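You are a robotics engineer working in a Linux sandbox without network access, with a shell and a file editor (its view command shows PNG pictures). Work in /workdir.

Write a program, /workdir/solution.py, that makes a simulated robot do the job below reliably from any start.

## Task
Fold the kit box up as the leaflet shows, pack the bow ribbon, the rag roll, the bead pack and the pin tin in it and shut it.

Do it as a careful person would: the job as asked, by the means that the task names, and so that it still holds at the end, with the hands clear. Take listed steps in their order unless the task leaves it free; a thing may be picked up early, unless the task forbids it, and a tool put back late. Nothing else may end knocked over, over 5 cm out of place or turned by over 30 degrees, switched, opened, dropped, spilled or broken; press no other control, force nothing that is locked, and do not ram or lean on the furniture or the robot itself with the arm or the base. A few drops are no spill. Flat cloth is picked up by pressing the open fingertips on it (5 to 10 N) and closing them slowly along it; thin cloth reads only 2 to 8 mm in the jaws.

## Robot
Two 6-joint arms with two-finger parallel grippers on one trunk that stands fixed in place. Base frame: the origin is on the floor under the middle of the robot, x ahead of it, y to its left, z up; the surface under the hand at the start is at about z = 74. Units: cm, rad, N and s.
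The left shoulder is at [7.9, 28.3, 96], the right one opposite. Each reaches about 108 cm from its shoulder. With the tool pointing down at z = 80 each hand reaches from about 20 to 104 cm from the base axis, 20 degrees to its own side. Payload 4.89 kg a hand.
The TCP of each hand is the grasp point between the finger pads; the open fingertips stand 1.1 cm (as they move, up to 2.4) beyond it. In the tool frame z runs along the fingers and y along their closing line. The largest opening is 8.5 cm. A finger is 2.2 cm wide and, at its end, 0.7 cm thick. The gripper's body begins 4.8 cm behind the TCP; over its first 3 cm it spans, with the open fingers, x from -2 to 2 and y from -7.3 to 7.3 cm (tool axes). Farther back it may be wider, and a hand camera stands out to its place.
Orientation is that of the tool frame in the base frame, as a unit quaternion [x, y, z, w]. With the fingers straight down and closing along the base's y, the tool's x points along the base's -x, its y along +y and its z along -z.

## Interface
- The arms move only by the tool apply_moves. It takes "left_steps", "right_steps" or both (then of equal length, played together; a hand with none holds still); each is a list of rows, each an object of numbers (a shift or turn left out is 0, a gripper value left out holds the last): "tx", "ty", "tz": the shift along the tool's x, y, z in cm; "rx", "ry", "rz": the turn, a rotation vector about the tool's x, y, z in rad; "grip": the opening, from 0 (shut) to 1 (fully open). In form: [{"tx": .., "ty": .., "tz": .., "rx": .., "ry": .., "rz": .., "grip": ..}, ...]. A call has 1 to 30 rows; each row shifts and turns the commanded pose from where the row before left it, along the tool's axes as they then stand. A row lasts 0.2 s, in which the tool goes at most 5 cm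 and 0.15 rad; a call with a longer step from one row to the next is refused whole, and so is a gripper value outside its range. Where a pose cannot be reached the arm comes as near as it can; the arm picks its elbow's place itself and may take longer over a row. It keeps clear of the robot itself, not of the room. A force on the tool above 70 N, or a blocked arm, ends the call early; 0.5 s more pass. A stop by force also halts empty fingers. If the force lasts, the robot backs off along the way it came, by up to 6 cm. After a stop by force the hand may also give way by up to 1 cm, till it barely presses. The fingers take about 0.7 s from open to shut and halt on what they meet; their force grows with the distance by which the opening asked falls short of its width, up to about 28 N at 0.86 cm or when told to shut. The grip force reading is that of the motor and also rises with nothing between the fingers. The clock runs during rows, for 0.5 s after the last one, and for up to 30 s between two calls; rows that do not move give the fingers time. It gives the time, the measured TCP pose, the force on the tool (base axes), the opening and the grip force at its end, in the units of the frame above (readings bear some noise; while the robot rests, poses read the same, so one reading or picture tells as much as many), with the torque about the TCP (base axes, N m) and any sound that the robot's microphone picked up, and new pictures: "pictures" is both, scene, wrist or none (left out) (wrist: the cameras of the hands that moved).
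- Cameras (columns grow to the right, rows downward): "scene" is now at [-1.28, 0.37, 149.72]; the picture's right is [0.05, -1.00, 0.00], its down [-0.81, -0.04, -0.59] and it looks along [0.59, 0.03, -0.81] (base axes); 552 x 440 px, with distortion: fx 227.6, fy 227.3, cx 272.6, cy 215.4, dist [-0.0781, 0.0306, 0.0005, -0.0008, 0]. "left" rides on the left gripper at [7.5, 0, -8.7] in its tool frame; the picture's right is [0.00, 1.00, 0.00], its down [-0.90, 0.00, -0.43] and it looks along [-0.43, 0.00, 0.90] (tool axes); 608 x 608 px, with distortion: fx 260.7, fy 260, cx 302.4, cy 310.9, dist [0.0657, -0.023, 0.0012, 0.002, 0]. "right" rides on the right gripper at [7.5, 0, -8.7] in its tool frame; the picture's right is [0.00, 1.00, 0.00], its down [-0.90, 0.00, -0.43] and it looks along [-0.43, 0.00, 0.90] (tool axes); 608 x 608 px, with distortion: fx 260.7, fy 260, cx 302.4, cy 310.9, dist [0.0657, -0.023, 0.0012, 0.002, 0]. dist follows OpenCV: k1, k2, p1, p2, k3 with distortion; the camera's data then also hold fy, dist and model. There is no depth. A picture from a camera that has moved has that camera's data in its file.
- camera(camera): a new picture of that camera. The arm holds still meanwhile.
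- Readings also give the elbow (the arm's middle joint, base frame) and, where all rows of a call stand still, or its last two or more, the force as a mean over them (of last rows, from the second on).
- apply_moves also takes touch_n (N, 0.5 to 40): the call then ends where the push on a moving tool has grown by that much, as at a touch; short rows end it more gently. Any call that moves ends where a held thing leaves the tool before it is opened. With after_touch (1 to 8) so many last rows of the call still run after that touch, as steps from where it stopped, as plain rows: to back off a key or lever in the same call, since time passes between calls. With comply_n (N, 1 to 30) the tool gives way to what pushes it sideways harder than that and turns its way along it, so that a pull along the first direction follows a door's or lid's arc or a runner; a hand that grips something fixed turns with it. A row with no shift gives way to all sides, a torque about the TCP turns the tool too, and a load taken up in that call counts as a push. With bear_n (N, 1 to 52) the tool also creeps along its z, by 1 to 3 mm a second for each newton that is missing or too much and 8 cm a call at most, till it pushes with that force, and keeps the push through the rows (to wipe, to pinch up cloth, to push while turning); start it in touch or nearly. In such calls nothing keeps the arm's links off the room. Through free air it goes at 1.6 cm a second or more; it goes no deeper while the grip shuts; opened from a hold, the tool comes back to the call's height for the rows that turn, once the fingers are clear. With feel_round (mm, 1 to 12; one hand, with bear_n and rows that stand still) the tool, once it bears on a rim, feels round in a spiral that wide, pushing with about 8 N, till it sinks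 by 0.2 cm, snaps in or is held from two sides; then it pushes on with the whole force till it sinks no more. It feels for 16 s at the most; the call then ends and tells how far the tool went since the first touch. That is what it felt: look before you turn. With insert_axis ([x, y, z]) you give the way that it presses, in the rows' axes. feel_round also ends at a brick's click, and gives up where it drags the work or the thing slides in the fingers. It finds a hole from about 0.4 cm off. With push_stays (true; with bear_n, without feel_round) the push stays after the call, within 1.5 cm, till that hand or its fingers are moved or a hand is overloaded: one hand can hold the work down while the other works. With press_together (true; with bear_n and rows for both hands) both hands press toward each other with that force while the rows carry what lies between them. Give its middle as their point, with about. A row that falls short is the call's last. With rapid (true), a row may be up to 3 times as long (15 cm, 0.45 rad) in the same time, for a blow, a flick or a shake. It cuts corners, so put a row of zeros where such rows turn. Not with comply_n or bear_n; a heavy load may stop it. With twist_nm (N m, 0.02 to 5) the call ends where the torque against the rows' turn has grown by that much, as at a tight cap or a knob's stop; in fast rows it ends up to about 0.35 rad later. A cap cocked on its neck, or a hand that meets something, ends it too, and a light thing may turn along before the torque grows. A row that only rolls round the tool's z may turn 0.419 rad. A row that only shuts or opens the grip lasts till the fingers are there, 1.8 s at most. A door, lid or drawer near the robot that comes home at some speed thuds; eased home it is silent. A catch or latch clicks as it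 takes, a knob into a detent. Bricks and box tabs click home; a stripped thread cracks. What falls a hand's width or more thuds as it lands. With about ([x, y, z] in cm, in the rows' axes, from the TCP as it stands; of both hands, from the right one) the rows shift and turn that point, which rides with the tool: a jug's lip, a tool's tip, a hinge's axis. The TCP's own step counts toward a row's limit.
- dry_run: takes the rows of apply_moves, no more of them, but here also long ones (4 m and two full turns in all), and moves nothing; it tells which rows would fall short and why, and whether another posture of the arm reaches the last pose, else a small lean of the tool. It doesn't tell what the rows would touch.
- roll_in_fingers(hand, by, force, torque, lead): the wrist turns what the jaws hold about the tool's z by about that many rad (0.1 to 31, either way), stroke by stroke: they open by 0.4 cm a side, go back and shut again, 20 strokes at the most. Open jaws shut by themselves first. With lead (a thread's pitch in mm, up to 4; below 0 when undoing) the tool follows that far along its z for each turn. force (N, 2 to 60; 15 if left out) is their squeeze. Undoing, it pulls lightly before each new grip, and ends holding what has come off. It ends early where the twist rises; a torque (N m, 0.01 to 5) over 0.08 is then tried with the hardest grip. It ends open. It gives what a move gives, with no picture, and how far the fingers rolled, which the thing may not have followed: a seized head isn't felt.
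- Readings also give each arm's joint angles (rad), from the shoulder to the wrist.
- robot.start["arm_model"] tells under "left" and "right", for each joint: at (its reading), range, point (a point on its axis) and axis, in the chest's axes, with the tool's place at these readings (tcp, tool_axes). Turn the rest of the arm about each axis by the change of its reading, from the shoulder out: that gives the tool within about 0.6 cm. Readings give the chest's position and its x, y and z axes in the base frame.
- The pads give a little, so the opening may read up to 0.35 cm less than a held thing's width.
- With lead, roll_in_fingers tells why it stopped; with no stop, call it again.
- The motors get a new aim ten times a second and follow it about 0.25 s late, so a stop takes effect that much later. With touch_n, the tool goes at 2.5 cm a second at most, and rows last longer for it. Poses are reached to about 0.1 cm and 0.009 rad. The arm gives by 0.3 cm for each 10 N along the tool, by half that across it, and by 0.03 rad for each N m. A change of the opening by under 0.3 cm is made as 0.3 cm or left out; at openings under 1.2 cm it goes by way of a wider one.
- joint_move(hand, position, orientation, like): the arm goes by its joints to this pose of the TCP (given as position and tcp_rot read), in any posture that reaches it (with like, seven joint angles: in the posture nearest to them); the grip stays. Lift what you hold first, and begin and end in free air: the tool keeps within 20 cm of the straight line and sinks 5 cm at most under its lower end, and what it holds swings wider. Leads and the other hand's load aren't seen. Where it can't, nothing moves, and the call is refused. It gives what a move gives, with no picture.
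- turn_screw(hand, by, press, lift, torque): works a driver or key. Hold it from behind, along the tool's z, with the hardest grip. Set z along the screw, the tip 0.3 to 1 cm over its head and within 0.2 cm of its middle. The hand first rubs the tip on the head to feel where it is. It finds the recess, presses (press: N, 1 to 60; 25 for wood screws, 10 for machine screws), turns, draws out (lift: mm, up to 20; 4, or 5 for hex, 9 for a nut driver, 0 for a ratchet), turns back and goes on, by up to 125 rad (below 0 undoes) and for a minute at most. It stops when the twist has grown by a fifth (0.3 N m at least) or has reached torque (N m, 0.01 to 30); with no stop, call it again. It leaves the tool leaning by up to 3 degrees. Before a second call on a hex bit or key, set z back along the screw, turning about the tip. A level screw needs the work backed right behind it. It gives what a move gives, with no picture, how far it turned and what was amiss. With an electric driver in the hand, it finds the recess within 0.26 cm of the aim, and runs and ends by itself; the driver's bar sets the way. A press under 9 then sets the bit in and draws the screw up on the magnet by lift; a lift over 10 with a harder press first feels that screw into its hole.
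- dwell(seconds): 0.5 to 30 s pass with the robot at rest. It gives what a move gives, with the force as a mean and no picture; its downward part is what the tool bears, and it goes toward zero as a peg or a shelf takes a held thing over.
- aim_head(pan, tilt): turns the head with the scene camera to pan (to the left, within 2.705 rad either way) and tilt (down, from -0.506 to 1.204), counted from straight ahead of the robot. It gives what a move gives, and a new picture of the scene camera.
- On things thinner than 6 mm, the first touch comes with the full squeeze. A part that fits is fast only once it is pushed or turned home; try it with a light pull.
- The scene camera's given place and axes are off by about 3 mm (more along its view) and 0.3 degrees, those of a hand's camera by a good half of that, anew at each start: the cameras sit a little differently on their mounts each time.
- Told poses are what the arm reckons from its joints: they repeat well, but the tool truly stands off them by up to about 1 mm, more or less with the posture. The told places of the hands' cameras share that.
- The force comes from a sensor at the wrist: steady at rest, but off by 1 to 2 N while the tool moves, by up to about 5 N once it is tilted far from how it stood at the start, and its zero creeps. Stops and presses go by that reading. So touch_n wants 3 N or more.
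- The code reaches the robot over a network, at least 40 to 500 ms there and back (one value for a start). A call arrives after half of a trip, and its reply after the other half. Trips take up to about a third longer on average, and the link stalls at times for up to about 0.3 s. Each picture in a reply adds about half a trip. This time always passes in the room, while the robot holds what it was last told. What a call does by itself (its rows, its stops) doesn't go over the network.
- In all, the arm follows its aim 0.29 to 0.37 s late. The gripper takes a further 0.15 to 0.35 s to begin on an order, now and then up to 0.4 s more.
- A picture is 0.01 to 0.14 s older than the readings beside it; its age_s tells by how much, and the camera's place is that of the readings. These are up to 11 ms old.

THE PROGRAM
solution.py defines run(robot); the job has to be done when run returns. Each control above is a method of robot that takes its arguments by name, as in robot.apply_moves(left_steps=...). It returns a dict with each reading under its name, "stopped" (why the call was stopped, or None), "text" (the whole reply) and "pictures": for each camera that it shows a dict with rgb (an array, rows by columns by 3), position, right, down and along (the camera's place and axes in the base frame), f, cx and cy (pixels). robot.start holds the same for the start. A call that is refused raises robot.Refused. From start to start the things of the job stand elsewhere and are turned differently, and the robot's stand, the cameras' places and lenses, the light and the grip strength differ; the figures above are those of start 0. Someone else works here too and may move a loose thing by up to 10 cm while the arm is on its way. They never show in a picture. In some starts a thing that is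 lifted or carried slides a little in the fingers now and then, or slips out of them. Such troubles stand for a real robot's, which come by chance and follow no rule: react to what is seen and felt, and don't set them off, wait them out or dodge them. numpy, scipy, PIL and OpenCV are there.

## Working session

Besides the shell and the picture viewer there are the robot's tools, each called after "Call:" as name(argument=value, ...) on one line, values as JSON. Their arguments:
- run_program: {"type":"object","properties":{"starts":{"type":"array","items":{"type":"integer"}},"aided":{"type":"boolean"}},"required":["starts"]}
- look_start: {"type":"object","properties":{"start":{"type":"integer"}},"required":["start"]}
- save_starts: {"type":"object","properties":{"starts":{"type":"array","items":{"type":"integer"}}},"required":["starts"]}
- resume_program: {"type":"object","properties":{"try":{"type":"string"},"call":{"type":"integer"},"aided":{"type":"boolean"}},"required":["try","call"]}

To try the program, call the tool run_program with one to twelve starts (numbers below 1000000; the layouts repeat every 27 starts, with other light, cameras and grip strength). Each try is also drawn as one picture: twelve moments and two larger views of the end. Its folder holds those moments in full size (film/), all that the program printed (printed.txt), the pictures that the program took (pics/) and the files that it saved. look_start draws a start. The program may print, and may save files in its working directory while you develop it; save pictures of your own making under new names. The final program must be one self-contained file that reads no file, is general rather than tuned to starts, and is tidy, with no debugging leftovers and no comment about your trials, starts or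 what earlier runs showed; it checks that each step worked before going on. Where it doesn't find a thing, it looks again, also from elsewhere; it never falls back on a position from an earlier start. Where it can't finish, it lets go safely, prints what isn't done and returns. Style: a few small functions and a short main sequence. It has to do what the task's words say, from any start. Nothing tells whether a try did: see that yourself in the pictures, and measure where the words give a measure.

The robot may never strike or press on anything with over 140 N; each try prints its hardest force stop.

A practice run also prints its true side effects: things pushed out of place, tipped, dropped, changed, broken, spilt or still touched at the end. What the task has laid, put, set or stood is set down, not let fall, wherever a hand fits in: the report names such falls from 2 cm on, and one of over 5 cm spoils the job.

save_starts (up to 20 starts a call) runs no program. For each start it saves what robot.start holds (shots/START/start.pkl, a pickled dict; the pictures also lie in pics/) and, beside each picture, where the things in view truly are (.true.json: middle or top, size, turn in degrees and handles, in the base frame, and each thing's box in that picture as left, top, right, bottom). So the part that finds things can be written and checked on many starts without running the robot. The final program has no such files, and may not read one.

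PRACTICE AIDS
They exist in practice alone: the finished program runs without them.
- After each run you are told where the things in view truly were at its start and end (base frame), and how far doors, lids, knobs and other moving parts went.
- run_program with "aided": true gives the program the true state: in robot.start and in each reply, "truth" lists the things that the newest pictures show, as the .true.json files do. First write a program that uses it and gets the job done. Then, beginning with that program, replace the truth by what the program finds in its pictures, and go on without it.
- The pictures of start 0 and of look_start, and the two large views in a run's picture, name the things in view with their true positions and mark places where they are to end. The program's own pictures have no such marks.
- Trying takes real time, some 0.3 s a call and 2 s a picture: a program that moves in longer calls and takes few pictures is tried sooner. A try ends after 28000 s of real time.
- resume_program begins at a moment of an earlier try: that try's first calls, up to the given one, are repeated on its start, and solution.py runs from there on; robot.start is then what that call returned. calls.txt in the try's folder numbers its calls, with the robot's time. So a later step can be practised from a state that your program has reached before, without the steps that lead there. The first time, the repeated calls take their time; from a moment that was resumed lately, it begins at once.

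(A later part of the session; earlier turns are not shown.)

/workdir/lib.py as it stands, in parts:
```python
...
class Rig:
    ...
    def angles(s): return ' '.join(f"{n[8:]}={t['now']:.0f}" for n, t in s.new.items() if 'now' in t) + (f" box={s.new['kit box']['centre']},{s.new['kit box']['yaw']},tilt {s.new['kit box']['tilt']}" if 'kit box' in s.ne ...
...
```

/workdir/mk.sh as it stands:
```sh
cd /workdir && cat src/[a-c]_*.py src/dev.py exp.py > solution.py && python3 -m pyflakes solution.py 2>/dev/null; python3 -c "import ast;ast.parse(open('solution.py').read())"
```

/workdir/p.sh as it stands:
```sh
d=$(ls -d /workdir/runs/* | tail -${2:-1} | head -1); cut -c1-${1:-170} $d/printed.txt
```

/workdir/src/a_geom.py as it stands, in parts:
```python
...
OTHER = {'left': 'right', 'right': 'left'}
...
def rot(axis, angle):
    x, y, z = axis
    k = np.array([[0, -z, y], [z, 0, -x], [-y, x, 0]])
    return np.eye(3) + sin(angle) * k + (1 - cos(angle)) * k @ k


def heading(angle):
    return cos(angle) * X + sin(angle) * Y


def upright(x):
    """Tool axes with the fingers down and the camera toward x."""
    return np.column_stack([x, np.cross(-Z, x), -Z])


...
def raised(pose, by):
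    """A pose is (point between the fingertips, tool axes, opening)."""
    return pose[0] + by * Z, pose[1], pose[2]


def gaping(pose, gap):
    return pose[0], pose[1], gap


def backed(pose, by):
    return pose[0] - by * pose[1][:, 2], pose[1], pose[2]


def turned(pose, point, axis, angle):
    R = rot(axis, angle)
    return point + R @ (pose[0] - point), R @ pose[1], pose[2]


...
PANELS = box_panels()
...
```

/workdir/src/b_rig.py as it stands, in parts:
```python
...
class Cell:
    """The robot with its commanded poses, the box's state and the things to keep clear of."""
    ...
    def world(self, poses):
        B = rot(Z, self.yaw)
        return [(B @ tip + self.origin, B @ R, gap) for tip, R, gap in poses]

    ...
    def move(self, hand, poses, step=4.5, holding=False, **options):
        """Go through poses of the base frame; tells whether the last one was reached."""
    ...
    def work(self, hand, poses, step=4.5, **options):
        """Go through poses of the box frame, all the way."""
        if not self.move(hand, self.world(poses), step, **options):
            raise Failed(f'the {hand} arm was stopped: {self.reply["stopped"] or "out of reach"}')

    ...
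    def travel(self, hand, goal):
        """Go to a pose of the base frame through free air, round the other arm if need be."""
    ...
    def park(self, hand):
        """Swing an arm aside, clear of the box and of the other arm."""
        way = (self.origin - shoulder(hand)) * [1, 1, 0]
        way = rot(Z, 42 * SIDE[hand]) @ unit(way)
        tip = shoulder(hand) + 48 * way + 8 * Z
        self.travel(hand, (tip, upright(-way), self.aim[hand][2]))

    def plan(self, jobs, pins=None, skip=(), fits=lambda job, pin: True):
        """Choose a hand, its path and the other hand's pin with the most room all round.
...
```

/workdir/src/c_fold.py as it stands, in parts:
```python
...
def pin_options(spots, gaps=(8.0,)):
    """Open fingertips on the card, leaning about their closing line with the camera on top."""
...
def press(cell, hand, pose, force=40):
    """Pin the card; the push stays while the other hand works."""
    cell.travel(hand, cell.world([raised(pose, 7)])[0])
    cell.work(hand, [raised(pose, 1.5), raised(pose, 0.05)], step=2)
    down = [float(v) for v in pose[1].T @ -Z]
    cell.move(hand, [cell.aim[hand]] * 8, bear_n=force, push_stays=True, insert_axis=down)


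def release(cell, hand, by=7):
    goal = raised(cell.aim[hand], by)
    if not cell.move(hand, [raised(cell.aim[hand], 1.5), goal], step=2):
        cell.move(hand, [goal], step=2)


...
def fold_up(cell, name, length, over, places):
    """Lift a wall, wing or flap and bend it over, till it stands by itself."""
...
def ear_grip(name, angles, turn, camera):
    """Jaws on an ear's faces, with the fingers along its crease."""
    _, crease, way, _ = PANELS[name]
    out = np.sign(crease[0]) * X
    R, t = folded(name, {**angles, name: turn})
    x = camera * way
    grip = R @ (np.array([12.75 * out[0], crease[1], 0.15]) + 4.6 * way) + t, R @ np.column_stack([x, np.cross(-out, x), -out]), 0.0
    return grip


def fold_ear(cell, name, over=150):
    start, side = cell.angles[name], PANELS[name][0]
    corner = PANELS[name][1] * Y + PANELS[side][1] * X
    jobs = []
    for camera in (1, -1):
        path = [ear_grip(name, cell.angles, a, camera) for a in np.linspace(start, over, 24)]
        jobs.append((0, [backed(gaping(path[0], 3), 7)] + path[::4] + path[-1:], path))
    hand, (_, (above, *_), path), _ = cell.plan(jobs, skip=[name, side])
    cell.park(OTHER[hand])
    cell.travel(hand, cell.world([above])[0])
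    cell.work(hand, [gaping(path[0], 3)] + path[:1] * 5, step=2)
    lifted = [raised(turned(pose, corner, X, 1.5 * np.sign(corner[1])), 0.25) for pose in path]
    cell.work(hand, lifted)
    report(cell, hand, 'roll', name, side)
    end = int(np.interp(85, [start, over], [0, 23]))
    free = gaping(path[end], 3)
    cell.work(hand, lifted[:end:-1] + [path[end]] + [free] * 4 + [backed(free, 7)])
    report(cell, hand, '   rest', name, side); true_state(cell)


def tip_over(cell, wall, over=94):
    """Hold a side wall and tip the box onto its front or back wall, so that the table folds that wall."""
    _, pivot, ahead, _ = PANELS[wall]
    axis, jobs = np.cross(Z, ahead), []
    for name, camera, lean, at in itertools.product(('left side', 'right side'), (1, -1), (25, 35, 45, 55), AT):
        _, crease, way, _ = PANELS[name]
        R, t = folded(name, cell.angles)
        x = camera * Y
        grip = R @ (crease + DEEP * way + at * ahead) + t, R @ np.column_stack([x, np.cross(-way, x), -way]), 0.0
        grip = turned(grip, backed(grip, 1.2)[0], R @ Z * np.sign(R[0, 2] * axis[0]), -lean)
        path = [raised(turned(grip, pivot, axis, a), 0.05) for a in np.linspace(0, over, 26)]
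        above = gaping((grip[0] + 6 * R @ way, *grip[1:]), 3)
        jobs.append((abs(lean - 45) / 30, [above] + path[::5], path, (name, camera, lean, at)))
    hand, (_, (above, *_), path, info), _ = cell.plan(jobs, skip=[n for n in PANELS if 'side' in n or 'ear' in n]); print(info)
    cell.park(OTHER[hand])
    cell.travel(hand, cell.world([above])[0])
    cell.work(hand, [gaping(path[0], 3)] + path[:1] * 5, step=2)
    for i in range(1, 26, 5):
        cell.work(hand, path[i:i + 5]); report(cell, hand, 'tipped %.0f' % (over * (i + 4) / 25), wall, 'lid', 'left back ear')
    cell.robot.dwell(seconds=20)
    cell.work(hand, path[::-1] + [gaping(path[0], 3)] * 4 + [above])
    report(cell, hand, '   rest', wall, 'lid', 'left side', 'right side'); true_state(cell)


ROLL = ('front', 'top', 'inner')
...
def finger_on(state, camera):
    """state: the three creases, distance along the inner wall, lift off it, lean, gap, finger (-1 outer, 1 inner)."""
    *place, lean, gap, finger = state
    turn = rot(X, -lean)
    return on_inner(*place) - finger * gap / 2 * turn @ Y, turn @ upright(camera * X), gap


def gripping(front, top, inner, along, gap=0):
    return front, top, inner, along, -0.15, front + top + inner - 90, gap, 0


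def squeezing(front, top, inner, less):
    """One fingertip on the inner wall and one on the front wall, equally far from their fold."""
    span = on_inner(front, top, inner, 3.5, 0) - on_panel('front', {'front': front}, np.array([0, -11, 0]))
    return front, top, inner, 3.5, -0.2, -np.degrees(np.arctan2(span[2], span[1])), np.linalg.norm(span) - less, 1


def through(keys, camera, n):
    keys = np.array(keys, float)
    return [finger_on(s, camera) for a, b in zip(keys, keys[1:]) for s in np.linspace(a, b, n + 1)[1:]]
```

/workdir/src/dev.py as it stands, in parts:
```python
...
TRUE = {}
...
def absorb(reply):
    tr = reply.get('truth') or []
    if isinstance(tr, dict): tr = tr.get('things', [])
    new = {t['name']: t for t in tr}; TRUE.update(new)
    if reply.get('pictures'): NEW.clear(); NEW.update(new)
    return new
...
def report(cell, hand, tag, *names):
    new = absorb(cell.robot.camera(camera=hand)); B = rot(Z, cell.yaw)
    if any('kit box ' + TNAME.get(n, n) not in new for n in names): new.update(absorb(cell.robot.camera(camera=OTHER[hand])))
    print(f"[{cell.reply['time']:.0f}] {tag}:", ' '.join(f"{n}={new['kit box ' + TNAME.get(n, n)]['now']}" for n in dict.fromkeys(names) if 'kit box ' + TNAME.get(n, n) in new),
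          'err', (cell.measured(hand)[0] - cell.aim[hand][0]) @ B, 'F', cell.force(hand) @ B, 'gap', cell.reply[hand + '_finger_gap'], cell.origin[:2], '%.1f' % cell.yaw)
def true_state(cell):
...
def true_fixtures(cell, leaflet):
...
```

Call:
resume_program(try="052_start14", call=244, aided=true)

```text
start 14: the program ran to its end; ended at 785 s after 46 calls; force stops 0; side effects: none; picture: runs/057_start14/film.png
truly, at the start (base frame, cm): kit box middle [69.3, -9.6, 74.1], turned -134.0 degrees; bow ribbon middle [44.9, 9.8, 76.1], turned -54.0 degrees; kit box inside top [69.4, -9.7, 74.3], turned -134.0 degrees; rag roll middle [51.8, 14.8, 76.2], turned -54.0 degrees; bead pack middle [58.5, 19.6, 76.1], turned -54.0 degrees; pin tin middle [65.2, 24.4, 76.0], turned -54.0 degrees; kit box right front ear middle [52.0, -10.7, 74.1], turned to -0.0 degrees (shut 90.0, open 0.0); kit box right side middle [60.4, -18.8, 74.1], turned to -0.0 degrees (shut 90.0, open 0.0); kit box front wall middle [60.8, -1.4, 74.1], turned to -0.0 degrees (shut 90.0, open 0.0); kit box wall top middle [58.6, 0.7, 74.1], turned to -0.0 degrees (shut 90.0, open 0.0); kit box right back ear middle [68.9, -26.9, 74.1], turned to 0.0 degrees (shut 90.0, open 0.0); goods board middle [55.1, 17.1, 74.4], turned -54.0 degrees; kit box inner wall middle [56.5, 2.7, 74.1], turned to -0.0 degrees (shut 90.0, open 0.0); kit box back wall middle [77.8, -17.8, 74.1], turned to -0.0 degrees (shut 90.0, open 0.0); kit box left front ear middle [69.7, 7.8, 74.1], turned to -0.0 degrees (shut 90.0, open 0.0); kit box left side middle [78.2, -0.3, 74.1], turned to 0.0 degrees (shut 90.0, open 0.0)
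truly, at the end (base frame, cm): kit box middle [67.4, -8.4, 74.1], turned -135.0 degrees; bow ribbon middle [44.9, 10.0, 76.1], turned -53.0 degrees; kit box inside top [67.5, -8.5, 74.3], turned -135.0 degrees; rag roll middle [51.7, 15.1, 76.2], turned -54.0 degrees; bead pack middle [58.3, 19.9, 76.1], turned -54.0 degrees; pin tin middle [65.1, 24.8, 76.0], turned -54.0 degrees; kit box right side middle [60.2, -15.6, 76.8], turned to 90.0 degrees (shut 90.0, open 0.0); kit box right back ear middle [68.9, -20.1, 76.8], turned to 79.8 degrees (shut 90.0, open 0.0); kit box wall top middle [61.1, -2.2, 79.4], turned to 93.7 degrees (shut 90.0, open 0.0); kit box front wall middle [60.9, -1.9, 76.8], turned to 89.5 degrees (shut 90.0, open 0.0); kit box back wall middle [75.8, -16.8, 74.2], turned to 1.4 degrees (shut 90.0, open 0.0); kit box left back ear middle [79.1, -9.8, 76.8], turned to 79.8 degrees (shut 90.0, open 0.0); kit box left side middle [74.6, -1.2, 76.8], turned to 89.6 degrees (shut 90.0, open 0.0); kit box right lid wing middle [77.2, -31.8, 76.3], turned to 91.7 degrees (shut 90.0, open 0.0); kit box lid middle [83.8, -24.7, 74.2], turned to -1.8 degrees (shut 90.0, open 0.0); kit box left lid wing middle [90.8, -18.2, 76.3], turned to 91.4 degrees (shut 90.0, open 0.0)
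truly, parts that move: kit box right front ear turns from 90 (shut) to 0 (open) degrees: -0 at the start, -0 to 89.6 on the way, 89.6 at the end; kit box right side turns from 90 (shut) to 0 (open) degrees: -0 at the start, -0 to 90 on the way, 90 at the end; kit box front wall turns from 90 (shut) to 0 (open) degrees: -0 at the start, -0 to 89.5 on the way, 89.5 at the end; kit box wall top turns from 90 (shut) to 0 (open) degrees: -0 at the start, -0 to 93.8 on the way, 93.7 at the end; kit box right back ear turns from 90 (shut) to 0 (open) degrees: 0 at the start, 0 to 80.2 on the way, 79.8 at the end; kit box inner wall turns from 90 (shut) to 0 (open) degrees: -0 at the start, -0 to 85.6 on the way, 85.5 at the end; kit box back wall turns from 90 (shut) to 0 (open) degrees: -0 at the start, -0.1 to 16.4 on the way, 1.4 at the end; kit box left front ear turns from 90 (shut) to 0 (open) degrees: -0 at the start, -0 to -0 on the way, -0 at the end
   few truths 2
[670] 3.6 45 0 30 f 19.8 20.2 tq [ 0.32 -0.14 -0.11]: back=14.2 err [0.05 0.   0.  ] F [-0.01 -0.99  1.  ] gap 0.29 [66.99 -7.95] -134.6
[683] 2.8 45 0 30 f 20.2 20.0 tq [ 0.32 -0.12 -0.08]: back=14.2 err [ 0.08 -0.03 -0.01] F [ 0.13 -0.99  0.9 ] gap 0.29 [66.99 -7.95] -134.6
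[696] 1.8 45 0 30 f 19.8 20.0 tq [ 0.4   0.05 -0.07]: back=14.4 err [ 0.07 -0.02 -0.01] F [-0.29 -0.85  1.3 ] gap 0.29 [66.99 -7.95] -134.6
[711] 2.8 20 0 30 f 19.8 19.7 tq [0.24 0.05 0.02]: back=14.6 err [ 0.05  0.01 -0.  ] F [-0.5  -0.63  1.1 ] gap 0.29 [66.99 -7.95] -134.6
[724] 1.8 20 0 30 f 20.1 20.2 tq [0.25 0.01 0.02]: back=14.7 err [0.12 0.   0.07] F [-0.21 -0.35  0.9 ] gap 0.29 [66.99 -7.95] -134.6
[738] 1.0 20 0 30 f 20.0 20.4 tq [ 0.24 -0.06 -0.03]: back=14.2 err [0.05 0.04 0.13] F [-0.64  0.08  0.1 ] gap 0.29 [66.99 -7.95] -134.6
[752] 2.8 45 5 30 f 19.9 19.7 tq [ 1.17 -0.02 -0.17]: back=15.9 err [0.06 0.04 0.2 ] F [ 0.63 -1.63  3.3 ] gap 0.29 [66.99 -7.95] -134.6
[765] 1.8 45 5 30 f 20.0 19.9 tq [ 2.62  0.01 -0.12]: back=16.1 err [0.02 0.1  0.24] F [-0.72 -1.55  3.  ] gap 0.29 [66.99 -7.95] -134.6
[779] 2.8 60 3 30 f 19.9 19.4 tq [ 0.37 -0.07 -0.17]: back=16.4 err [0.08 0.12 0.17] F [ 0.21 -0.21  2.1 ] gap 0.29 [66.99 -7.95] -134.6
```

```bash
cd /workdir && python3 - <<'E'
p='src/c_fold.py'; s=open(p).read()
s=s.replace("np.array([12.75 * out[0], crease[1], 0.15]) + 4.6 * way)","np.array([12.9 * out[0], crease[1], 0.15]) + 5.2 * way)")
s=s.replace("def fold_ear(cell, name, over=150):","def fold_ear(cell, name, over=150, hold=0.5):")
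s=s.replace("""    report(cell, hand, 'roll', name, side)
""","""    report(cell, hand, 'roll', name, side)
    cell.robot.dwell(seconds=hold)
""")
open(p,'w').write(s)
E
cat > exp.py <<'E'
LEAD, SINK, TILT, EDGE = 0.4, 0.5, 146, 1.7
def pack_true(cell, name, spot):
    t = TRUE[name]; c = np.array(t['centre'], float); c[2] = 75.3
    width = min(t['size'][:2]); yaw = TRUE['goods board']['yaw']
    B = rot(Z, -cell.yaw)
    jobs = []
    for a, b in itertools.product((0, 180) if name == 'bead pack' else (0, 45, 90, 135, 180, 225, 270, 315), (1, -1)):
        take = B @ (c - cell.origin), B @ upright(heading(yaw + a)), width + 2
        put = np.array([*spot, 0.75]), upright(b * Y), width + 1
        jobs.append((0, [raised(take, 9), take, raised(put, 9), put]))
    hand, (_, (over, take, above, put)), _ = cell.plan(jobs)
    cell.park(OTHER[hand])
    cell.travel(hand, cell.world([over])[0])
    held = width - 1.5
    cell.work(hand, [take] + [gaping(take, held)] * 5 + [gaping(over, held)])
    cell.travel(hand, cell.world([gaping(above, held)])[0])
    cell.work(hand, [gaping(put, held)] + [put] * 4 + [above], step=2.5)

def run(robot):
    cell = Cell(robot); absorb(robot.start); absorb(robot.camera(camera='scene')); true_state(cell)
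    fix = lambda: true_fixtures(cell, (103.5, 10.9, -40))
    fix()
    cell.angles.update({n: 89.7 for n in PANELS if 'side' in n or 'front' in n}); cell.angles.update({'top': 92, 'inner': 87, 'left back ear': 79, 'right back ear': 79, 'flap': 94, 'right wing': 91, 'left wing': 91})
    cell.origin = np.array([66.99, -7.95, 74]); cell.yaw = -134.6
    fold_ear(cell, 'left back ear', 156, 30)
    fold_ear(cell, 'right back ear', 162, 10)
    cell.park('right'); cell.park('left'); absorb(robot.camera(camera='scene')); true_state(cell)
    for name, spot in zip(('bow ribbon', 'rag roll', 'bead pack', 'pin tin'), ((3.6, 4), (3.6, -3), (-3.6, 4), (-3.6, -3))):
        t = TRUE.pop(name); fix(); TRUE[name] = t
        cell.fixtures = cell.fixtures[cell.fixtures[:, 2] > 75.1]
        pack_true(cell, name, spot); TRUE.pop(name)
    cell.park('right'); cell.park('left'); absorb(robot.camera(camera='scene')); true_state(cell); print(cell.origin, cell.yaw)
E
cp exp.py exp_pack.py; sh mk.sh
```

```text
(no output)
```

Call:
resume_program(try="052_start14", call=244, aided=true)

```text
start 14: the program ran to its end; ended at 827 s after 44 calls; force stops 0; side effects: none; picture: runs/058_start14/film.png
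truly, at the start (base frame, cm): kit box middle [69.3, -9.6, 74.1], turned -134.0 degrees; bow ribbon middle [44.9, 9.8, 76.1], turned -54.0 degrees; kit box inside top [69.4, -9.7, 74.3], turned -134.0 degrees; rag roll middle [51.8, 14.8, 76.2], turned -54.0 degrees; bead pack middle [58.5, 19.6, 76.1], turned -54.0 degrees; pin tin middle [65.2, 24.4, 76.0], turned -54.0 degrees; kit box right front ear middle [52.0, -10.7, 74.1], turned to -0.0 degrees (shut 90.0, open 0.0); kit box right side middle [60.4, -18.8, 74.1], turned to -0.0 degrees (shut 90.0, open 0.0); kit box front wall middle [60.8, -1.4, 74.1], turned to -0.0 degrees (shut 90.0, open 0.0); kit box wall top middle [58.6, 0.7, 74.1], turned to -0.0 degrees (shut 90.0, open 0.0); kit box right back ear middle [68.9, -26.9, 74.1], turned to 0.0 degrees (shut 90.0, open 0.0); goods board middle [55.1, 17.1, 74.4], turned -54.0 degrees; kit box inner wall middle [56.5, 2.7, 74.1], turned to -0.0 degrees (shut 90.0, open 0.0); kit box back wall middle [77.8, -17.8, 74.1], turned to -0.0 degrees (shut 90.0, open 0.0); kit box left front ear middle [69.7, 7.8, 74.1], turned to -0.0 degrees (shut 90.0, open 0.0); kit box left side middle [78.2, -0.3, 74.1], turned to 0.0 degrees (shut 90.0, open 0.0)
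truly, at the end (base frame, cm): kit box middle [69.7, 2.7, 74.1], turned -176.0 degrees; bow ribbon middle [66.4, -1.7, 75.5], turned -85.0 degrees; kit box inside top [69.7, 2.5, 74.3], turned -176.0 degrees; rag roll middle [65.8, 5.3, 75.6], turned -85.0 degrees; bead pack middle [73.5, -1.1, 75.5], turned -85.0 degrees; pin tin middle [73.1, 5.9, 75.4], turned -85.0 degrees; kit box lid flap middle [72.1, -28.8, 76.4], turned to 93.5 degrees (shut 90.0, open 0.0); kit box right lid wing middle [61.9, -21.4, 76.2], turned to 91.7 degrees (shut 90.0, open 0.0)
truly, parts that move: kit box right front ear turns from 90 (shut) to 0 (open) degrees: -0 at the start, -0 to 89.6 on the way, 89.6 at the end; kit box right side turns from 90 (shut) to 0 (open) degrees: -0 at the start, -0 to 90.2 on the way, 90.2 at the end; kit box front wall turns from 90 (shut) to 0 (open) degrees: -0 at the start, -0 to 89.5 on the way, 89.5 at the end; kit box wall top turns from 90 (shut) to 0 (open) degrees: -0 at the start, -0 to 93.8 on the way, 93.6 at the end; kit box right back ear turns from 90 (shut) to 0 (open) degrees: 0 at the start, 0 to 160.3 on the way, 78.6 at the end; kit box inner wall turns from 90 (shut) to 0 (open) degrees: -0 at the start, -0 to 85.6 on the way, 85.6 at the end; kit box back wall turns from 90 (shut) to 0 (open) degrees: -0 at the start, -1 to 0.1 on the way, 0.1 at the end; kit box left front ear turns from 90 (shut) to 0 (open) degrees: -0 at the start, -0 to -0 on the way, -0 at the end
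   few truths 2
   plan right room 6.4
[672] roll: left back ear=142.0 left side=90.1 err [ 0.09  0.05 -0.06] F [-0.14  0.85 -0.8 ] gap 0.29 [66.99 -7.95] -134.6
[711]    rest: left back ear=64.1 left side=90.4 err [ 0.04  0.02 -0.01] F [ 0.07  0.21 -0.9 ] gap 2.99 [66.99 -7.95] -134.6
   plan left room 3.4
[732] roll: right back ear=160.2 right side=90.2 err [0.05 0.01 0.17] F [-0.8  0.3  1. ] gap 0.33 [70.44  1.96] 179.8
[751]    rest: right back ear=78.6 right side=90.2 err [-0.01  0.04  0.21] F [ 0.8 -0.3 -0.9] gap 2.99 [70.44  1.96] 179.8
   plan left room 0.7
   plan left room 0.8
   plan left room 1.1
   plan left room 0.9
[69.7   2.68 74.  ] -175.649156765484
```

```bash
cd /workdir && tail -2 runs/058*/calls.txt
```

```text
287 826.0 s apply_moves
288 826.5 s camera
```

```bash
cd /workdir && python3 - <<'E'
p='src/c_fold.py'; s=open(p).read()
a=s.index('def fold_ear'); b=s.index("def tip_over")
s=s[:a]+'''def fold_ear(cell, name, over=157, hold=12):
    start, side = cell.angles[name], PANELS[name][0]
    corner = PANELS[name][1] * Y + PANELS[side][1] * X
    jobs = []
    for camera in (1, -1):
        path = [ear_grip(name, cell.angles, a, camera) for a in np.linspace(start, over, 24)]
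        jobs.append((0, [backed(gaping(path[0], 3), 7)] + path[::4] + path[-1:], path))
    pins = pin_options([(x, y) for x in (-4, 4) for y in (-17.5, 19, 27)])
    hand, (_, (above, *_), path), pin = cell.plan(jobs, pins, skip=[name, side])
    cell.park(hand)
    press(cell, OTHER[hand], pin[1][0], 25); print(pin[2:])
    cell.travel(hand, cell.world([above])[0])
    cell.work(hand, [gaping(path[0], 3)] + path[:1] * 5, step=2)
    lifted = [raised(turned(pose, corner, X, 1.5 * np.sign(corner[1])), 0.25) for pose in path]
    cell.work(hand, lifted)
    report(cell, hand, 'roll', name, side)
    cell.robot.dwell(seconds=hold)
    end = int(np.interp(97, [start, over], [0, 23]))
    free = gaping(path[end], 3)
    cell.work(hand, lifted[:end:-1] + [path[end]] + [free] * 4 + [backed(free, 7)])
    release(cell, OTHER[hand])
    report(cell, hand, '   rest', name, side); true_state(cell)


'''+s[b:]
s=s.replace("(25, 35, 45, 55), AT):","(25, 35, 45, 55), (0,)):").replace("DEEP * way","2.4 * way")
s=s.replace("report(cell, hand, 'tipped %.0f' % (over * (i + 4) / 25), wall, 'lid', 'left back ear')","report(cell, hand, 'tipped %.0f' % (over * (i + 4) / 25), wall)")
s=s.replace("report(cell, hand, '   rest', wall, 'lid', 'left side', 'right side')","report(cell, hand, '   rest', wall)")
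s+='''

def rolling(front, top, inner):
    """States of the front wall and of the hand, from the first grip till the inner wall hangs in the box."""
    return [(gripping(front, top, inner, 3.3), 0), (gripping(88, 12, 12, 3.3), 12), (gripping(91, 35, 29, 3.3), 10),
            ((91, 35, 29, 3.3, 0, 65, 0.3, -1), 1), ((91, 36, 30, 3.3, 0, 64, 3, -1), 8), ((91, 42, 33, 3.3, 0, 20, 3, -1), 10),
            ((91, 45, 35, 3.3, 0, -15, 3, -1), 8), ((91, 45, 35, 3.3, 0, -15, 0, -1), 10), ((91, 45, 35, 3.3, 0, 0, 0, 1), 5),
            ((91, 45, 38, 3.3, 0, -2, 3, 1), 10), ((90, 90, 25, 3.3, -0.3, 18, 3, 1), 10), ((90, 70, 15, 3.3, 0, 0, 3, 1), 8),
            ((90, 70, 15, 3.3, 0, -2, 6.5, 1), 10), ((90, 72, 16, 3.3, 0, -35, 6.5, 1), 8), (squeezing(90, 76, 18, 0.2), 4),
            (squeezing(90, 90, 35, 0.5), 8), (squeezing(90, 90, 60, 0.5), 8)]


def pinching(camera, height, gap):
    return np.array([0, -8.82 + max(gap - 1, 0) / 2, height]), upright(camera * X), gap


def roll_in(cell):
    """Roll the inner wall over the ears and pinch it against the front wall."""
    now = [cell.angles[name] for name in ROLL]
    keys, jobs = rolling(*now), []
    for camera in (1, -1):
        path = [finger_on(gripping(*now, along, 3), camera) for along in (9, 3.3)] + [finger_on(key, camera) for key, _ in keys]
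        jobs.append((0, path, camera))
    hand, (_, (outside, around, grip, *_), camera), _ = cell.plan(jobs, skip=ROLL + ('left front ear', 'right front ear'))
    cell.park(OTHER[hand])
    cell.travel(hand, cell.world([outside])[0])
    cell.work(hand, [around] + [grip] * 5, step=2)
    for i, ((a, _), (b, n)) in enumerate(zip(keys, keys[1:])):
        cell.move(hand, cell.world(through([a, b], camera, n)))
        if i in (1, 8, 9, 12, 15): report(cell, hand, f'key {i + 1}', *ROLL)
    cell.move(hand, cell.world([pinching(camera, z, 3.2) for z in (2.2, 2.2, 2.2, 1.5, 0.9, 0.9)]
                               + [pinching(camera, 0.8, gap) for gap in (2.8, 2.4, 2, 1.6, 1.2, 0, 0, 0, 0, 0, 0)]))
    report(cell, hand, 'pinch', *ROLL)
    free = gaping(pinching(camera, 0.8, 0), 5)
    cell.move(hand, cell.world([free] * 4 + [raised(free, 9)]))
    report(cell, hand, 'rest', *ROLL); true_state(cell)
    top = np.array([0, -8.7, 4.0]), upright(camera * X), 0.0
    cell.move(hand, cell.world([raised(top, 5)] * 4 + [raised(top, 2), top, top, raised(top, 7)]), step=0.7)
    report(cell, hand, 'pressed', *ROLL); true_state(cell)
'''
open(p,'w').write(s)
E
python3 - <<'E'
s=open('/workdir/exp_pack.py').read()
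s=s[:s.index('def run')]+'''def run(robot):
    global TILT
    cell = Cell(robot); absorb(robot.start); true_state(cell)
    fix = lambda: true_fixtures(cell, (103.5, 10.9, -40))
    fix()
    TILT = 149
    for n in ('left side', 'right side'): fold_up(cell, n, 5.35, 140, (0, -3, 3))
    for n in ('left front ear', 'right front ear', 'left back ear', 'right back ear'): fold_ear(cell, n)
    tip_over(cell, 'front')
    roll_in(cell)
    TILT = 146
    fold_up(cell, 'left wing', 4.5, 168, (0,))
    fold_up(cell, 'right wing', 4.5, 168, (0,))
    fold_up(cell, 'flap', 4.5, 172, (0,))
    cell.park('right'); cell.park('left'); absorb(robot.camera(camera='scene')); true_state(cell)
    for name, spot in zip(('bow ribbon', 'rag roll', 'bead pack', 'pin tin'), ((3.6, 4), (3.6, -3), (-3.6, 4), (-3.6, -3))):
        t = TRUE.pop(name); fix(); TRUE[name] = t
        cell.fixtures = cell.fixtures[cell.fixtures[:, 2] > 75.1]
        pack_true(cell, name, spot); TRUE.pop(name)
    cell.park('right'); cell.park('left'); absorb(robot.camera(camera='scene')); true_state(cell); print(cell.origin, cell.yaw, cell.angles)
'''
open('/workdir/exp.py','w').write(s)
E
cd /workdir; cp exp.py exp_all.py; sh mk.sh
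```

```text
(no output)
```

Call:
run_program(starts=[14], aided=true)

```text
start 14: the program crashed; ended at 548 s after 160 calls; force stops 0; side effects: none; picture: runs/059_start14/film.png
truly, at the start (base frame, cm): kit box middle [69.3, -9.6, 74.1], turned -134.0 degrees; bow ribbon middle [44.9, 9.8, 76.1], turned -54.0 degrees; kit box inside top [69.4, -9.7, 74.3], turned -134.0 degrees; rag roll middle [51.8, 14.8, 76.2], turned -54.0 degrees; bead pack middle [58.5, 19.6, 76.1], turned -54.0 degrees; pin tin middle [65.2, 24.4, 76.0], turned -54.0 degrees; kit box right front ear middle [52.0, -10.7, 74.1], turned to -0.0 degrees (shut 90.0, open 0.0); kit box right side middle [60.4, -18.8, 74.1], turned to -0.0 degrees (shut 90.0, open 0.0); kit box front wall middle [60.8, -1.4, 74.1], turned to -0.0 degrees (shut 90.0, open 0.0); kit box wall top middle [58.6, 0.7, 74.1], turned to -0.0 degrees (shut 90.0, open 0.0); kit box right back ear middle [68.9, -26.9, 74.1], turned to 0.0 degrees (shut 90.0, open 0.0); goods board middle [55.1, 17.1, 74.4], turned -54.0 degrees; kit box inner wall middle [56.5, 2.7, 74.1], turned to -0.0 degrees (shut 90.0, open 0.0); kit box back wall middle [77.8, -17.8, 74.1], turned to -0.0 degrees (shut 90.0, open 0.0); kit box left front ear middle [69.7, 7.8, 74.1], turned to -0.0 degrees (shut 90.0, open 0.0); kit box left side middle [78.2, -0.3, 74.1], turned to 0.0 degrees (shut 90.0, open 0.0)
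truly, at the end (base frame, cm): kit box middle [71.4, -8.4, 74.1], turned -139.0 degrees; bow ribbon middle [44.9, 10.0, 76.1], turned -54.0 degrees; kit box inside top [71.5, -8.5, 74.3], turned -139.0 degrees; rag roll middle [51.8, 15.0, 76.2], turned -54.0 degrees; bead pack middle [58.4, 19.8, 76.1], turned -54.0 degrees; pin tin middle [65.1, 24.7, 76.0], turned -54.0 degrees; kit box left lid wing middle [95.7, -18.4, 74.2], turned to 0.3 degrees (shut 90.0, open 0.0); kit box lid middle [86.6, -25.8, 74.1], turned to 0.0 degrees (shut 90.0, open 0.0); kit box lid flap middle [93.7, -34.0, 74.2], turned to 1.1 degrees (shut 90.0, open 0.0); kit box left back ear middle [82.7, -10.0, 77.0], turned to 93.0 degrees (shut 90.0, open 0.0); kit box back wall middle [79.1, -17.3, 74.1], turned to -0.0 degrees (shut 90.0, open 0.0); kit box right lid wing middle [77.9, -33.8, 74.2], turned to 0.2 degrees (shut 90.0, open 0.0); kit box right back ear middle [71.5, -19.8, 77.0], turned to 91.9 degrees (shut 90.0, open 0.0); kit box left side middle [79.2, -1.6, 76.8], turned to 85.7 degrees (shut 90.0, open 0.0); box leaflet middle [103.5, 10.9, 87.3], turned -40.0 degrees; kit box right side middle [63.6, -15.1, 76.8], turned to 86.4 degrees (shut 90.0, open 0.0)
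truly, parts that move: kit box right front ear turns from 90 (shut) to 0 (open) degrees: -0 at the start, -18.8 to 156.8 on the way, 89.2 at the end; kit box right side turns from 90 (shut) to 0 (open) degrees: -0 at the start, -0 to 144.3 on the way, 86.4 at the end; kit box front wall turns from 90 (shut) to 0 (open) degrees: -0 at the start, -0.1 to 90.7 on the way, 84.8 at the end; kit box wall top turns from 90 (shut) to 0 (open) degrees: -0 at the start, -0.1 to 93.8 on the way, 33.6 at the end; kit box right back ear turns from 90 (shut) to 0 (open) degrees: 0 at the start, -19.1 to 156.6 on the way, 91.9 at the end; kit box inner wall turns from 90 (shut) to 0 (open) degrees: -0 at the start, -0.2 to 101.1 on the way, 101.1 at the end; kit box back wall turns from 90 (shut) to 0 (open) degrees: -0 at the start, -3.4 to 1.1 on the way, -0 at the end; kit box left front ear turns from 90 (shut) to 0 (open) degrees: -0 at the start, -14.7 to 157.6 on the way, 88.7 at the end
l; the commanded pose is now the measured one
[480] key 9: front=89.7 top=63.6 inner=12.3 err [-0.    0.05  0.24] F [0.22 1.55 3.7 ] gap 3.04 [69.   -9.11] -132.1
[484] key 10: front=87.2 top=93.8 inner=20.6 err [-0.02  0.14  0.64] F [ 2.6  1.  14.3] gap 3.04 [69.   -9.11] -132.1
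   ! right stopped in row 7 (right hand): the held thing left the tool; the commanded pose is now the measured one
[494] key 13: front=76.9 top=82.0 inner=12.2 err [ 0.05 -0.03  0.16] F [0.95 0.59 3.2 ] gap 6.6 [69.   -9.11] -132.1
[502] key 16: front=88.5 top=89.6 inner=65.7 err [-0.03  0.1   0.14] F [0.14 1.34 2.1 ] gap 2.29 [69.   -9.11] -132.1
[508] pinch: front=88.9 top=79.5 inner=88.5 err [-0.05  0.03  0.08] F [-0.28  0.01  1.6 ] gap 1.96 [69.   -9.11] -132.1
[511] rest: front=80.6 top=57.3 inner=62.9 err [ 0.   -0.01  0.1 ] F [-0.32  0.65 -1.5 ] gap 5.17 [69.   -9.11] -132.1
[519] pressed: front=84.7 top=33.6 inner=100.8 err [-0.09  0.02  0.33] F [-0.45  0.8  -1.4 ] gap 4.55 [67.61 -7.85] -132.0
   plan right room 0.5
      joints [ 0.48  1.11  9.49 19.12] things [9.49 2.69 2.83 2.1 ] [1 1 1 9] table [10.46  3.46  3.4   1.08]
[532] stroke: left wing=0.4 err [-0.03  0.05  0.34] F [-0.3   1.08  3.2 ] gap 6.93 [66.82 -7.03] -132.0
[534]      rest: left wing=0.4 err [-0.09 -0.04  0.13] F [-0.46  0.66 -0.3 ] gap 8.51 [66.82 -7.03] -132.0
[542] stroke: left wing=0.3 err [-0.05 -0.01  0.27] F [-0.01  0.14  3.6 ] gap 6.89 [70.72 -8.83] -139.8
[545]      rest: left wing=0.3 err [-0.19  0.02  0.11] F [-0.12  0.63  0.1 ] gap 8.47 [70.72 -8.83] -139.8
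   ! right right hand out of reach, approached as far as the arm can: row 2 (row 2: joint 3 at its end (1 is at the shoulder); short by 0.9 cm and 0.0 rad)
Traceback (most recent call last):
  File "solution.py", line 688, in run
    fold_up(cell, 'left wing', 4.5, 168, (0,))
    ~~~~~~~^^^^^^^^^^^^^^^^^^^^^^^^^^^^^^^^^^^
  File "solution.py", line 452, in fold_up
    cell.work(hand, [raised(first, 3), raised(first, 0.5), raised(first, -1.1)], step=2)
    ~~~~~~~~~^^^^^^^^^^^^^^^^^^^^^^^^^^^^^^^^^^^^^^^^^^^^^^^^^^^^^^^^^^^^^^^^^^^^^^^^^^^
  File "solution.py", line 285, in work
    raise Failed(f'the {hand} arm was stopped: {self.reply["stopped"] or "out of reach"}')
<run_path>.Failed: the right arm was stopped: out of reach
```

```bash
cd /workdir && sh p.sh 170 | head -62 | grep -v "held thing"
```

```text
   plan left room 0.7
[14] stroke: left side=28.4 err [-0.03  0.08  0.86] F [-2.09 -2.01 15.2 ] gap 7.08 [69.3  -9.59] -133.9
[17]      rest: left side=9.2 err [-0.05  0.    0.07] F [-0.36 -0.21 -0.8 ] gap 8.47 [69.3  -9.59] -133.9
[25] stroke: left side=38.3 err [-0.06  0.09  0.88] F [-3.44 -2.19 14.2 ] gap 6.93 [69.22 -9.68] -133.8
[28]      rest: left side=16.1 err [0.07 0.01 0.06] F [ 0.08  0.63 -0.7 ] gap 8.51 [69.22 -9.68] -133.8
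[36] stroke: left side=45.5 err [-0.1   0.08  0.85] F [-3.59 -2.03 14.6 ] gap 6.75 [69.1  -9.83] -133.6
[39]      rest: left side=21.1 err [0.01 0.01 0.04] F [-0.22 -0.21 -0.8 ] gap 8.51 [69.1  -9.83] -133.6
[54] scooped f 10.0: left side=79.3 err [-0.08 -0.    0.28] F [-3.06 -0.69  5.9 ] gap 0.59 [ 68.94 -10.  ] -133.3
[58] tilted: left side=140.6 err [-0.12  0.01  0.49] F [-3.97 -2.64 12.7 ] gap 0.53 [ 68.94 -10.  ] -133.3
[94]      rest: left side=85.4 err [0.03 0.01 0.06] F [ 0.07  0.07 -1.  ] gap 4.0 [ 68.94 -10.  ] -133.3
   plan left room 0.7
[106] stroke: right side=32.1 err [-0.07  0.1   0.87] F [ 1.46 -3.16 14.1 ] gap 7.08 [ 68.93 -10.  ] -133.3
[108]      rest: right side=11.3 err [-0.03  0.01  0.03] F [-0.35  0.08 -0.6 ] gap 8.51 [ 68.93 -10.  ] -133.3
[116] stroke: right side=44.4 err [-0.1   0.11  0.81] F [ 0.91 -0.24 12.4 ] gap 6.89 [69.03 -9.93] -133.4
[119]      rest: right side=20.5 err [-0.02  0.03  0.1 ] F [-0.07  0.07 -0.6 ] gap 8.47 [69.03 -9.93] -133.4
[133] scooped f 12.7: right side=87.0 err [-0.03 -0.01  0.35] F [ 0.32 -1.35  4.3 ] gap 0.35 [69.11 -9.87] -133.5
[137] tilted: right side=141.3 err [0.03 0.08 0.5 ] F [ 2.2  -2.46  8.2 ] gap 0.53 [69.11 -9.87] -133.5
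[173]      rest: right side=86.2 err [-0.01 -0.03  0.08] F [-0.26  0.86 -0.4 ] gap 4.0 [69.11 -9.87] -133.5
   plan left room 2.5
(array([-4, 19,  0]), 0, 10)
[206] roll: left front ear=157.5 left side=84.6 err [-0.15  0.06  0.16] F [ 1.31  3.85 -0.7 ] gap 0.29 [69.13 -9.81] -133.4
[228]    rest: left front ear=94.4 left side=83.7 err [-0.19  0.02  0.06] F [ 0.27 -0.57 -0.9 ] gap 2.99 [69.13 -9.81] -133.4
   plan left room 2.4
(array([-4, 19,  0]), 0, 10)
[255] roll: right front ear=156.8 right side=87.5 err [-0.23 -0.15  0.16] F [ 1.18 -6.47  2.1 ] gap 0.33 [69.21 -9.74] -133.5
[276]    rest: right front ear=92.8 right side=86.3 err [-0.27  0.04  0.08] F [-0.29 -0.28 -1.3 ] gap 2.99 [69.21 -9.74] -133.5
   plan right room 1.0
(array([ -4. , -17.5,   0. ]), 0, 10)
[307] roll: left back ear=157.0 left side=83.5 err [ 0.02 -0.15 -0.07] F [ 1.98 -3.65 -0.7 ] gap 0.33 [69.31 -9.65] -133.9
[328]    rest: left back ear=94.1 left side=82.8 err [-0.05  0.05 -0.1 ] F [ 0.36  0.35 -0.7 ] gap 2.99 [69.31 -9.65] -133.9
   plan right room 2.5
(array([ -4. , -17.5,   0. ]), 30, 10)
[356] roll: right back ear=156.6 right side=86.5 err [-0.06  0.02 -0.09] F [-0.98  0.31 -0.6 ] gap 0.33 [69.19 -9.48] -133.6
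[376]    rest: right back ear=92.1 right side=86.0 err [-0.14  0.05 -0.17] F [-0.21  0.22  0.2 ] gap 2.99 [69.19 -9.48] -133.6
   plan right room 3.7
('right side', 1, 45, 0)
[393] tipped 19: front=11.0 err [-0.09  0.09 -0.01] F [-0.35  2.28  0.7 ] gap 0.29 [69.12 -9.45] -133.0
[396] tipped 38: front=15.3 err [-0.11  0.12 -0.04] F [-0.59  1.51  0.3 ] gap 0.33 [69.12 -9.45] -133.0
[399] tipped 56: front=28.5 err [-0.12  0.14  0.03] F [1.3  2.86 2.1 ] gap 0.33 [69.12 -9.45] -133.0
[402] tipped 75: front=55.5 err [-0.1   0.16  0.1 ] F [1.79 2.63 2.8 ] gap 0.33 [69.12 -9.45] -133.0
[404] tipped 94: front=77.5 err [-0.12 -0.01  0.68] F [ 7.19  1.38 16.6 ] gap 0.33 [69.12 -9.45] -133.0
[435]    rest: front=41.9 err [-0.09  0.03 -0.02] F [-0.85  2.08 -0.7 ] gap 2.99 [69.12 -9.45] -133.0
   plan right room 3.4
[459] key 2: front=90.7 top=47.0 inner=16.3 err [-0.14 -0.11 -0.05] F [0.6  2.02 1.6 ] gap 0.29 [69.   -9.11] -132.1
[480] key 9: front=89.7 top=63.6 inner=12.3 err [-0.    0.05  0.24] F [0.22 1.55 3.7 ] gap 3.04 [69.   -9.11] -132.1
[484] key 10: front=87.2 top=93.8 inner=20.6 err [-0.02  0.14  0.64] F [ 2.6  1.  14.3] gap 3.04 [69.   -9.11] -132.1
[494] key 13: front=76.9 top=82.0 inner=12.2 err [ 0.05 -0.03  0.16] F [0.95 0.59 3.2 ] gap 6.6 [69.   -9.11] -132.1
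[502] key 16: front=88.5 top=89.6 inner=65.7 err [-0.03  0.1   0.14] F [0.14 1.34 2.1 ] gap 2.29 [69.   -9.11] -132.1
[508] pinch: front=88.9 top=79.5 inner=88.5 err [-0.05  0.03  0.08] F [-0.28  0.01  1.6 ] gap 1.96 [69.   -9.11] -132.1
[511] rest: front=80.6 top=57.3 inner=62.9 err [ 0.   -0.01  0.1 ] F [-0.32  0.65 -1.5 ] gap 5.17 [69.   -9.11] -132.1
[519] pressed: front=84.7 top=33.6 inner=100.8 err [-0.09  0.02  0.33] F [-0.45  0.8  -1.4 ] gap 4.55 [67.61 -7.85] -132.0
   plan right room 0.5
      joints [ 0.48  1.11  9.49 19.12] things [9.49 2.69 2.83 2.1 ] [1 1 1 9] table [10.46  3.46  3.4   1.08]
[532] stroke: left wing=0.4 err [-0.03  0.05  0.34] F [-0.3   1.08  3.2 ] gap 6.93 [66.82 -7.03] -132.0
[534]      rest: left wing=0.4 err [-0.09 -0.04  0.13] F [-0.46  0.66 -0.3 ] gap 8.51 [66.82 -7.03] -132.0
[542] stroke: left wing=0.3 err [-0.05 -0.01  0.27] F [-0.01  0.14  3.6 ] gap 6.89 [70.72 -8.83] -139.8
[545]      rest: left wing=0.3 err [-0.19  0.02  0.11] F [-0.12  0.63  0.1 ] gap 8.47 [70.72 -8.83] -139.8
   ! right right hand out of reach, approached as far as the arm can: row 2 (row 2: joint 3 at its end (1 is at the shoulder); short by 0.9 cm and 0.0 rad)
```

```bash
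cd /workdir && grep -n "" runs/059_start14/calls.txt | awk '$2>455 && $2<521' | cut -d: -f2 | tr '\n' ';' | cut -c1-1500; python3 - <<'E'
import glob,cv2,numpy as np,json
fs=sorted(glob.glob('runs/059_start14/pics/*_right.png'))
print([f[-13:] for f in fs[-16:]])
E
```

```text
119 455.7 s apply_moves;120 458.8 s apply_moves;121 459.3 s camera;122 461.5 s apply_moves;123 464.2 s apply_moves;124 467.3 s apply_moves;125 470.0 s apply_moves;126 473.8 s apply_moves;127 475.4 s apply_moves;128 476.7 s apply_moves;129 479.7 s apply_moves;130 480.2 s camera;131 484.3 s apply_moves;132 484.7 s camera;133 487.1 s apply_moves;134 488.4 s apply_moves;135 491.5 s apply_moves;136 494.1 s apply_moves;137 494.6 s camera;138 496.8 s apply_moves;139 499.5 s apply_moves;140 502.2 s apply_moves;141 502.6 s camera;142 507.5 s apply_moves;143 508.0 s camera;144 511.1 s apply_moves;145 511.6 s camera;146 518.7 s apply_moves;147 519.1 s camera;148 520.7 s apply_moves;
['136_right.png', '138_right.png', '140_right.png', '145_right.png', '153_right.png', '163_right.png', '165_right.png', '170_right.png', '175_right.png', '177_right.png', '179_right.png', '181_right.png', '187_right.png', '189_right.png', '192_right.png', '194_right.png']
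```

```bash
cd /workdir && cat > mont.py <<'E'
import sys,glob,cv2,numpy as np
d=glob.glob(f'runs/{sys.argv[1]}*')[0]; size=int(sys.argv[2]); ims=[]
for n in sys.argv[3:]:
    f=glob.glob(f'{d}/pics/{n}*.png')[0]; im=cv2.imread(f); im=cv2.resize(im,(size,size*im.shape[0]//im.shape[1]),interpolation=cv2.INTER_AREA)
    im=np.pad(im,((0,size-im.shape[0]),(0,0),(0,0))); cv2.putText(im,n,(5,20),0,0.6,(0,255,255),2); ims.append(im)
c=min(len(ims),max(1,1250//size))
while len(ims)%c: ims.append(0*ims[0])
cv2.imwrite('m1.png',np.vstack([np.hstack(ims[i:i+c]) for i in range(0,len(ims),c)]))
E
python3 mont.py 059 416 153 165 175 177 179 181
```

```text
(no output)
```

View /workdir/m1.png

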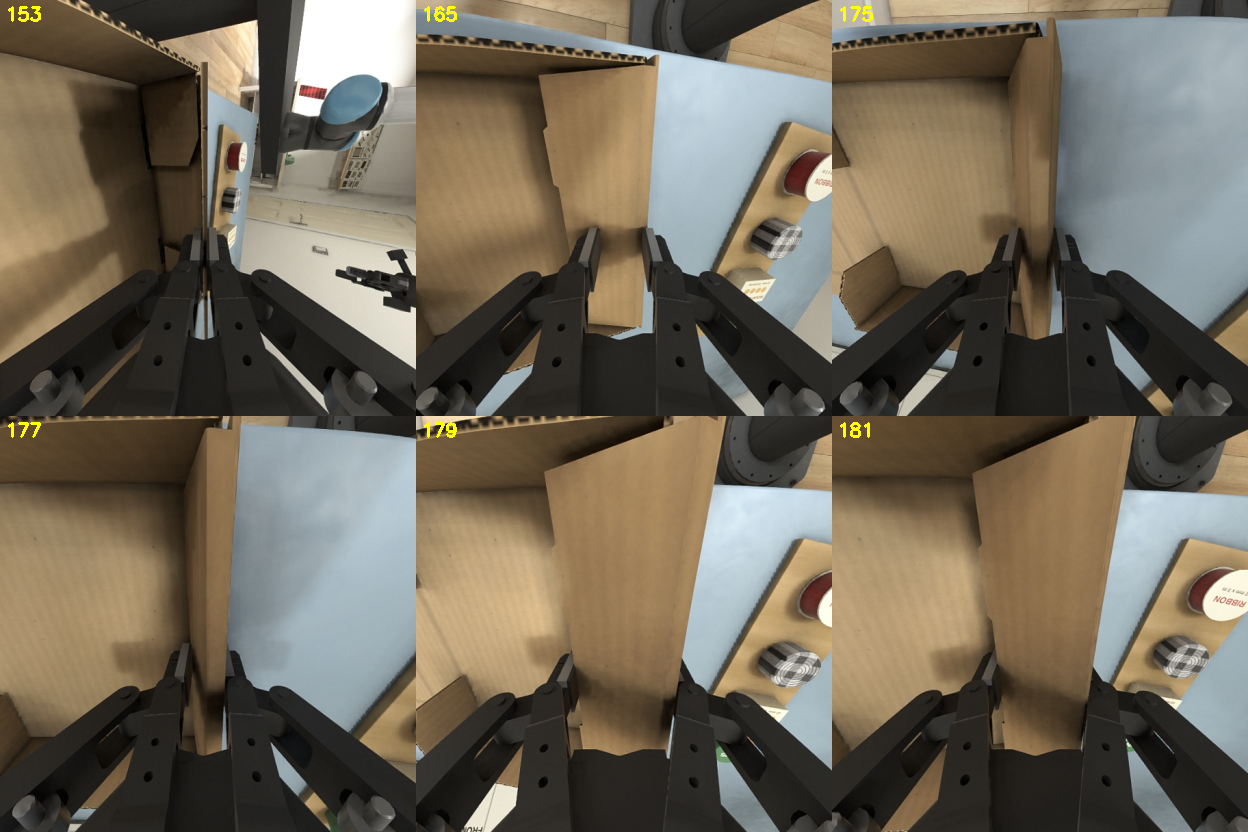

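```bash
cd /workdir && python3 - <<'E'
import json,glob
f=glob.glob('shots/14/pics/*scene*.true.json')[0]
d=json.load(open(f)); d=d if isinstance(d,list) else d.get('things',d)
for t in d:
    if any(k in t['name'] for k in ('inner','top','front wall','left front ear','left side')) or t['name']=='kit box': print(t)
E
cat > exp.py <<'E'
LEAD, SINK, TILT, EDGE = 0.4, 0.5, 146, 1.7
def run(robot):
    cell = Cell(robot); absorb(robot.start); absorb(robot.camera(camera='right')); true_state(cell); print(cell.origin, cell.yaw)
    cell.origin = np.array([69.0, -9.11, 74]); cell.yaw = -132.1
    hand = 'right'
    def at(z, gap, lean=0, y=-8.82): return np.array([0, y + max(gap - 1, 0) / 2, z]), rot(X, -lean) @ upright(X), gap
    def go(tag, poses):
        cell.move(hand, cell.world(poses)); report(cell, hand, tag + ' f %.0f' % cell.reply['right_finger_force'], *ROLL, 'right side', 'right front ear')
    go('open', [at(2.2, 3.2)] * 4)
    go('low', [at(0.9, 3.2)] * 4)
    go('shut', [at(0.8, g) for g in (2.8, 2.4, 2, 1.6, 1.2, 0, 0, 0, 0, 0, 0)])
    go('wait', [at(0.8, 0)] * 10)
    for lean in (-5, -10, 0, 8, 0, -10, 0):
        go(f'lean {lean}', [at(0.8, 0, lean)] * 3)
E
sh mk.sh
```

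```text
{'name': 'kit box', 'centre': [69.3, -9.6, 74.1], 'size': [20.3, 18.3, 0.3], 'yaw': -134.0, 'tilt': 0, 'foot_top_z': [74.0, 74.3], 'box': [267, 176, 333, 225]}
{'name': 'kit box front wall', 'centre': [60.8, -1.4, 74.1], 'moves': 'turns', 'axis': [0.69, 0.72, 0.0], 'pivot': [62.7, -3.2, 74.1], 'now': -0.0, 'shut_open': [90.0, 0.0], 'box': [256, 196, 304, 233]}
{'name': 'kit box wall top', 'centre': [58.6, 0.7, 74.1], 'moves': 'turns', 'axis': [0.69, 0.72, 0.0], 'pivot': [58.9, 0.4, 74.1], 'now': -0.0, 'shut_open': [90.0, 0.0], 'box': [256, 204, 293, 233]}
{'name': 'kit box inner wall', 'centre': [56.5, 2.7, 74.1], 'handles': [[55.2, 4.0, 74.1]], 'moves': 'turns', 'axis': [0.69, 0.72, 0.0], 'pivot': [58.4, 0.9, 74.1], 'now': -0.0, 'shut_open': [90.0, 0.0], 'box': [247, 205, 292, 242]}
{'name': 'kit box left front ear', 'centre': [69.7, 7.8, 74.1], 'handles': [[67.3, 8.6, 74.1]], 'moves': 'turns', 'axis': [0.69, 0.72, 0.0], 'pivot': [71.9, 5.8, 74.1], 'now': -0.0, 'shut_open': [90.0, 0.0], 'box': [249, 190, 267, 204]}
{'name': 'kit box left side', 'centre': [78.2, -0.3, 74.1], 'moves': 'turns', 'axis': [0.72, -0.69, 0.0], 'pivot': [76.3, -2.3, 74.1], 'now': 0.0, 'shut_open': [90.0, 0.0], 'box': [258, 170, 295, 197]}
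```

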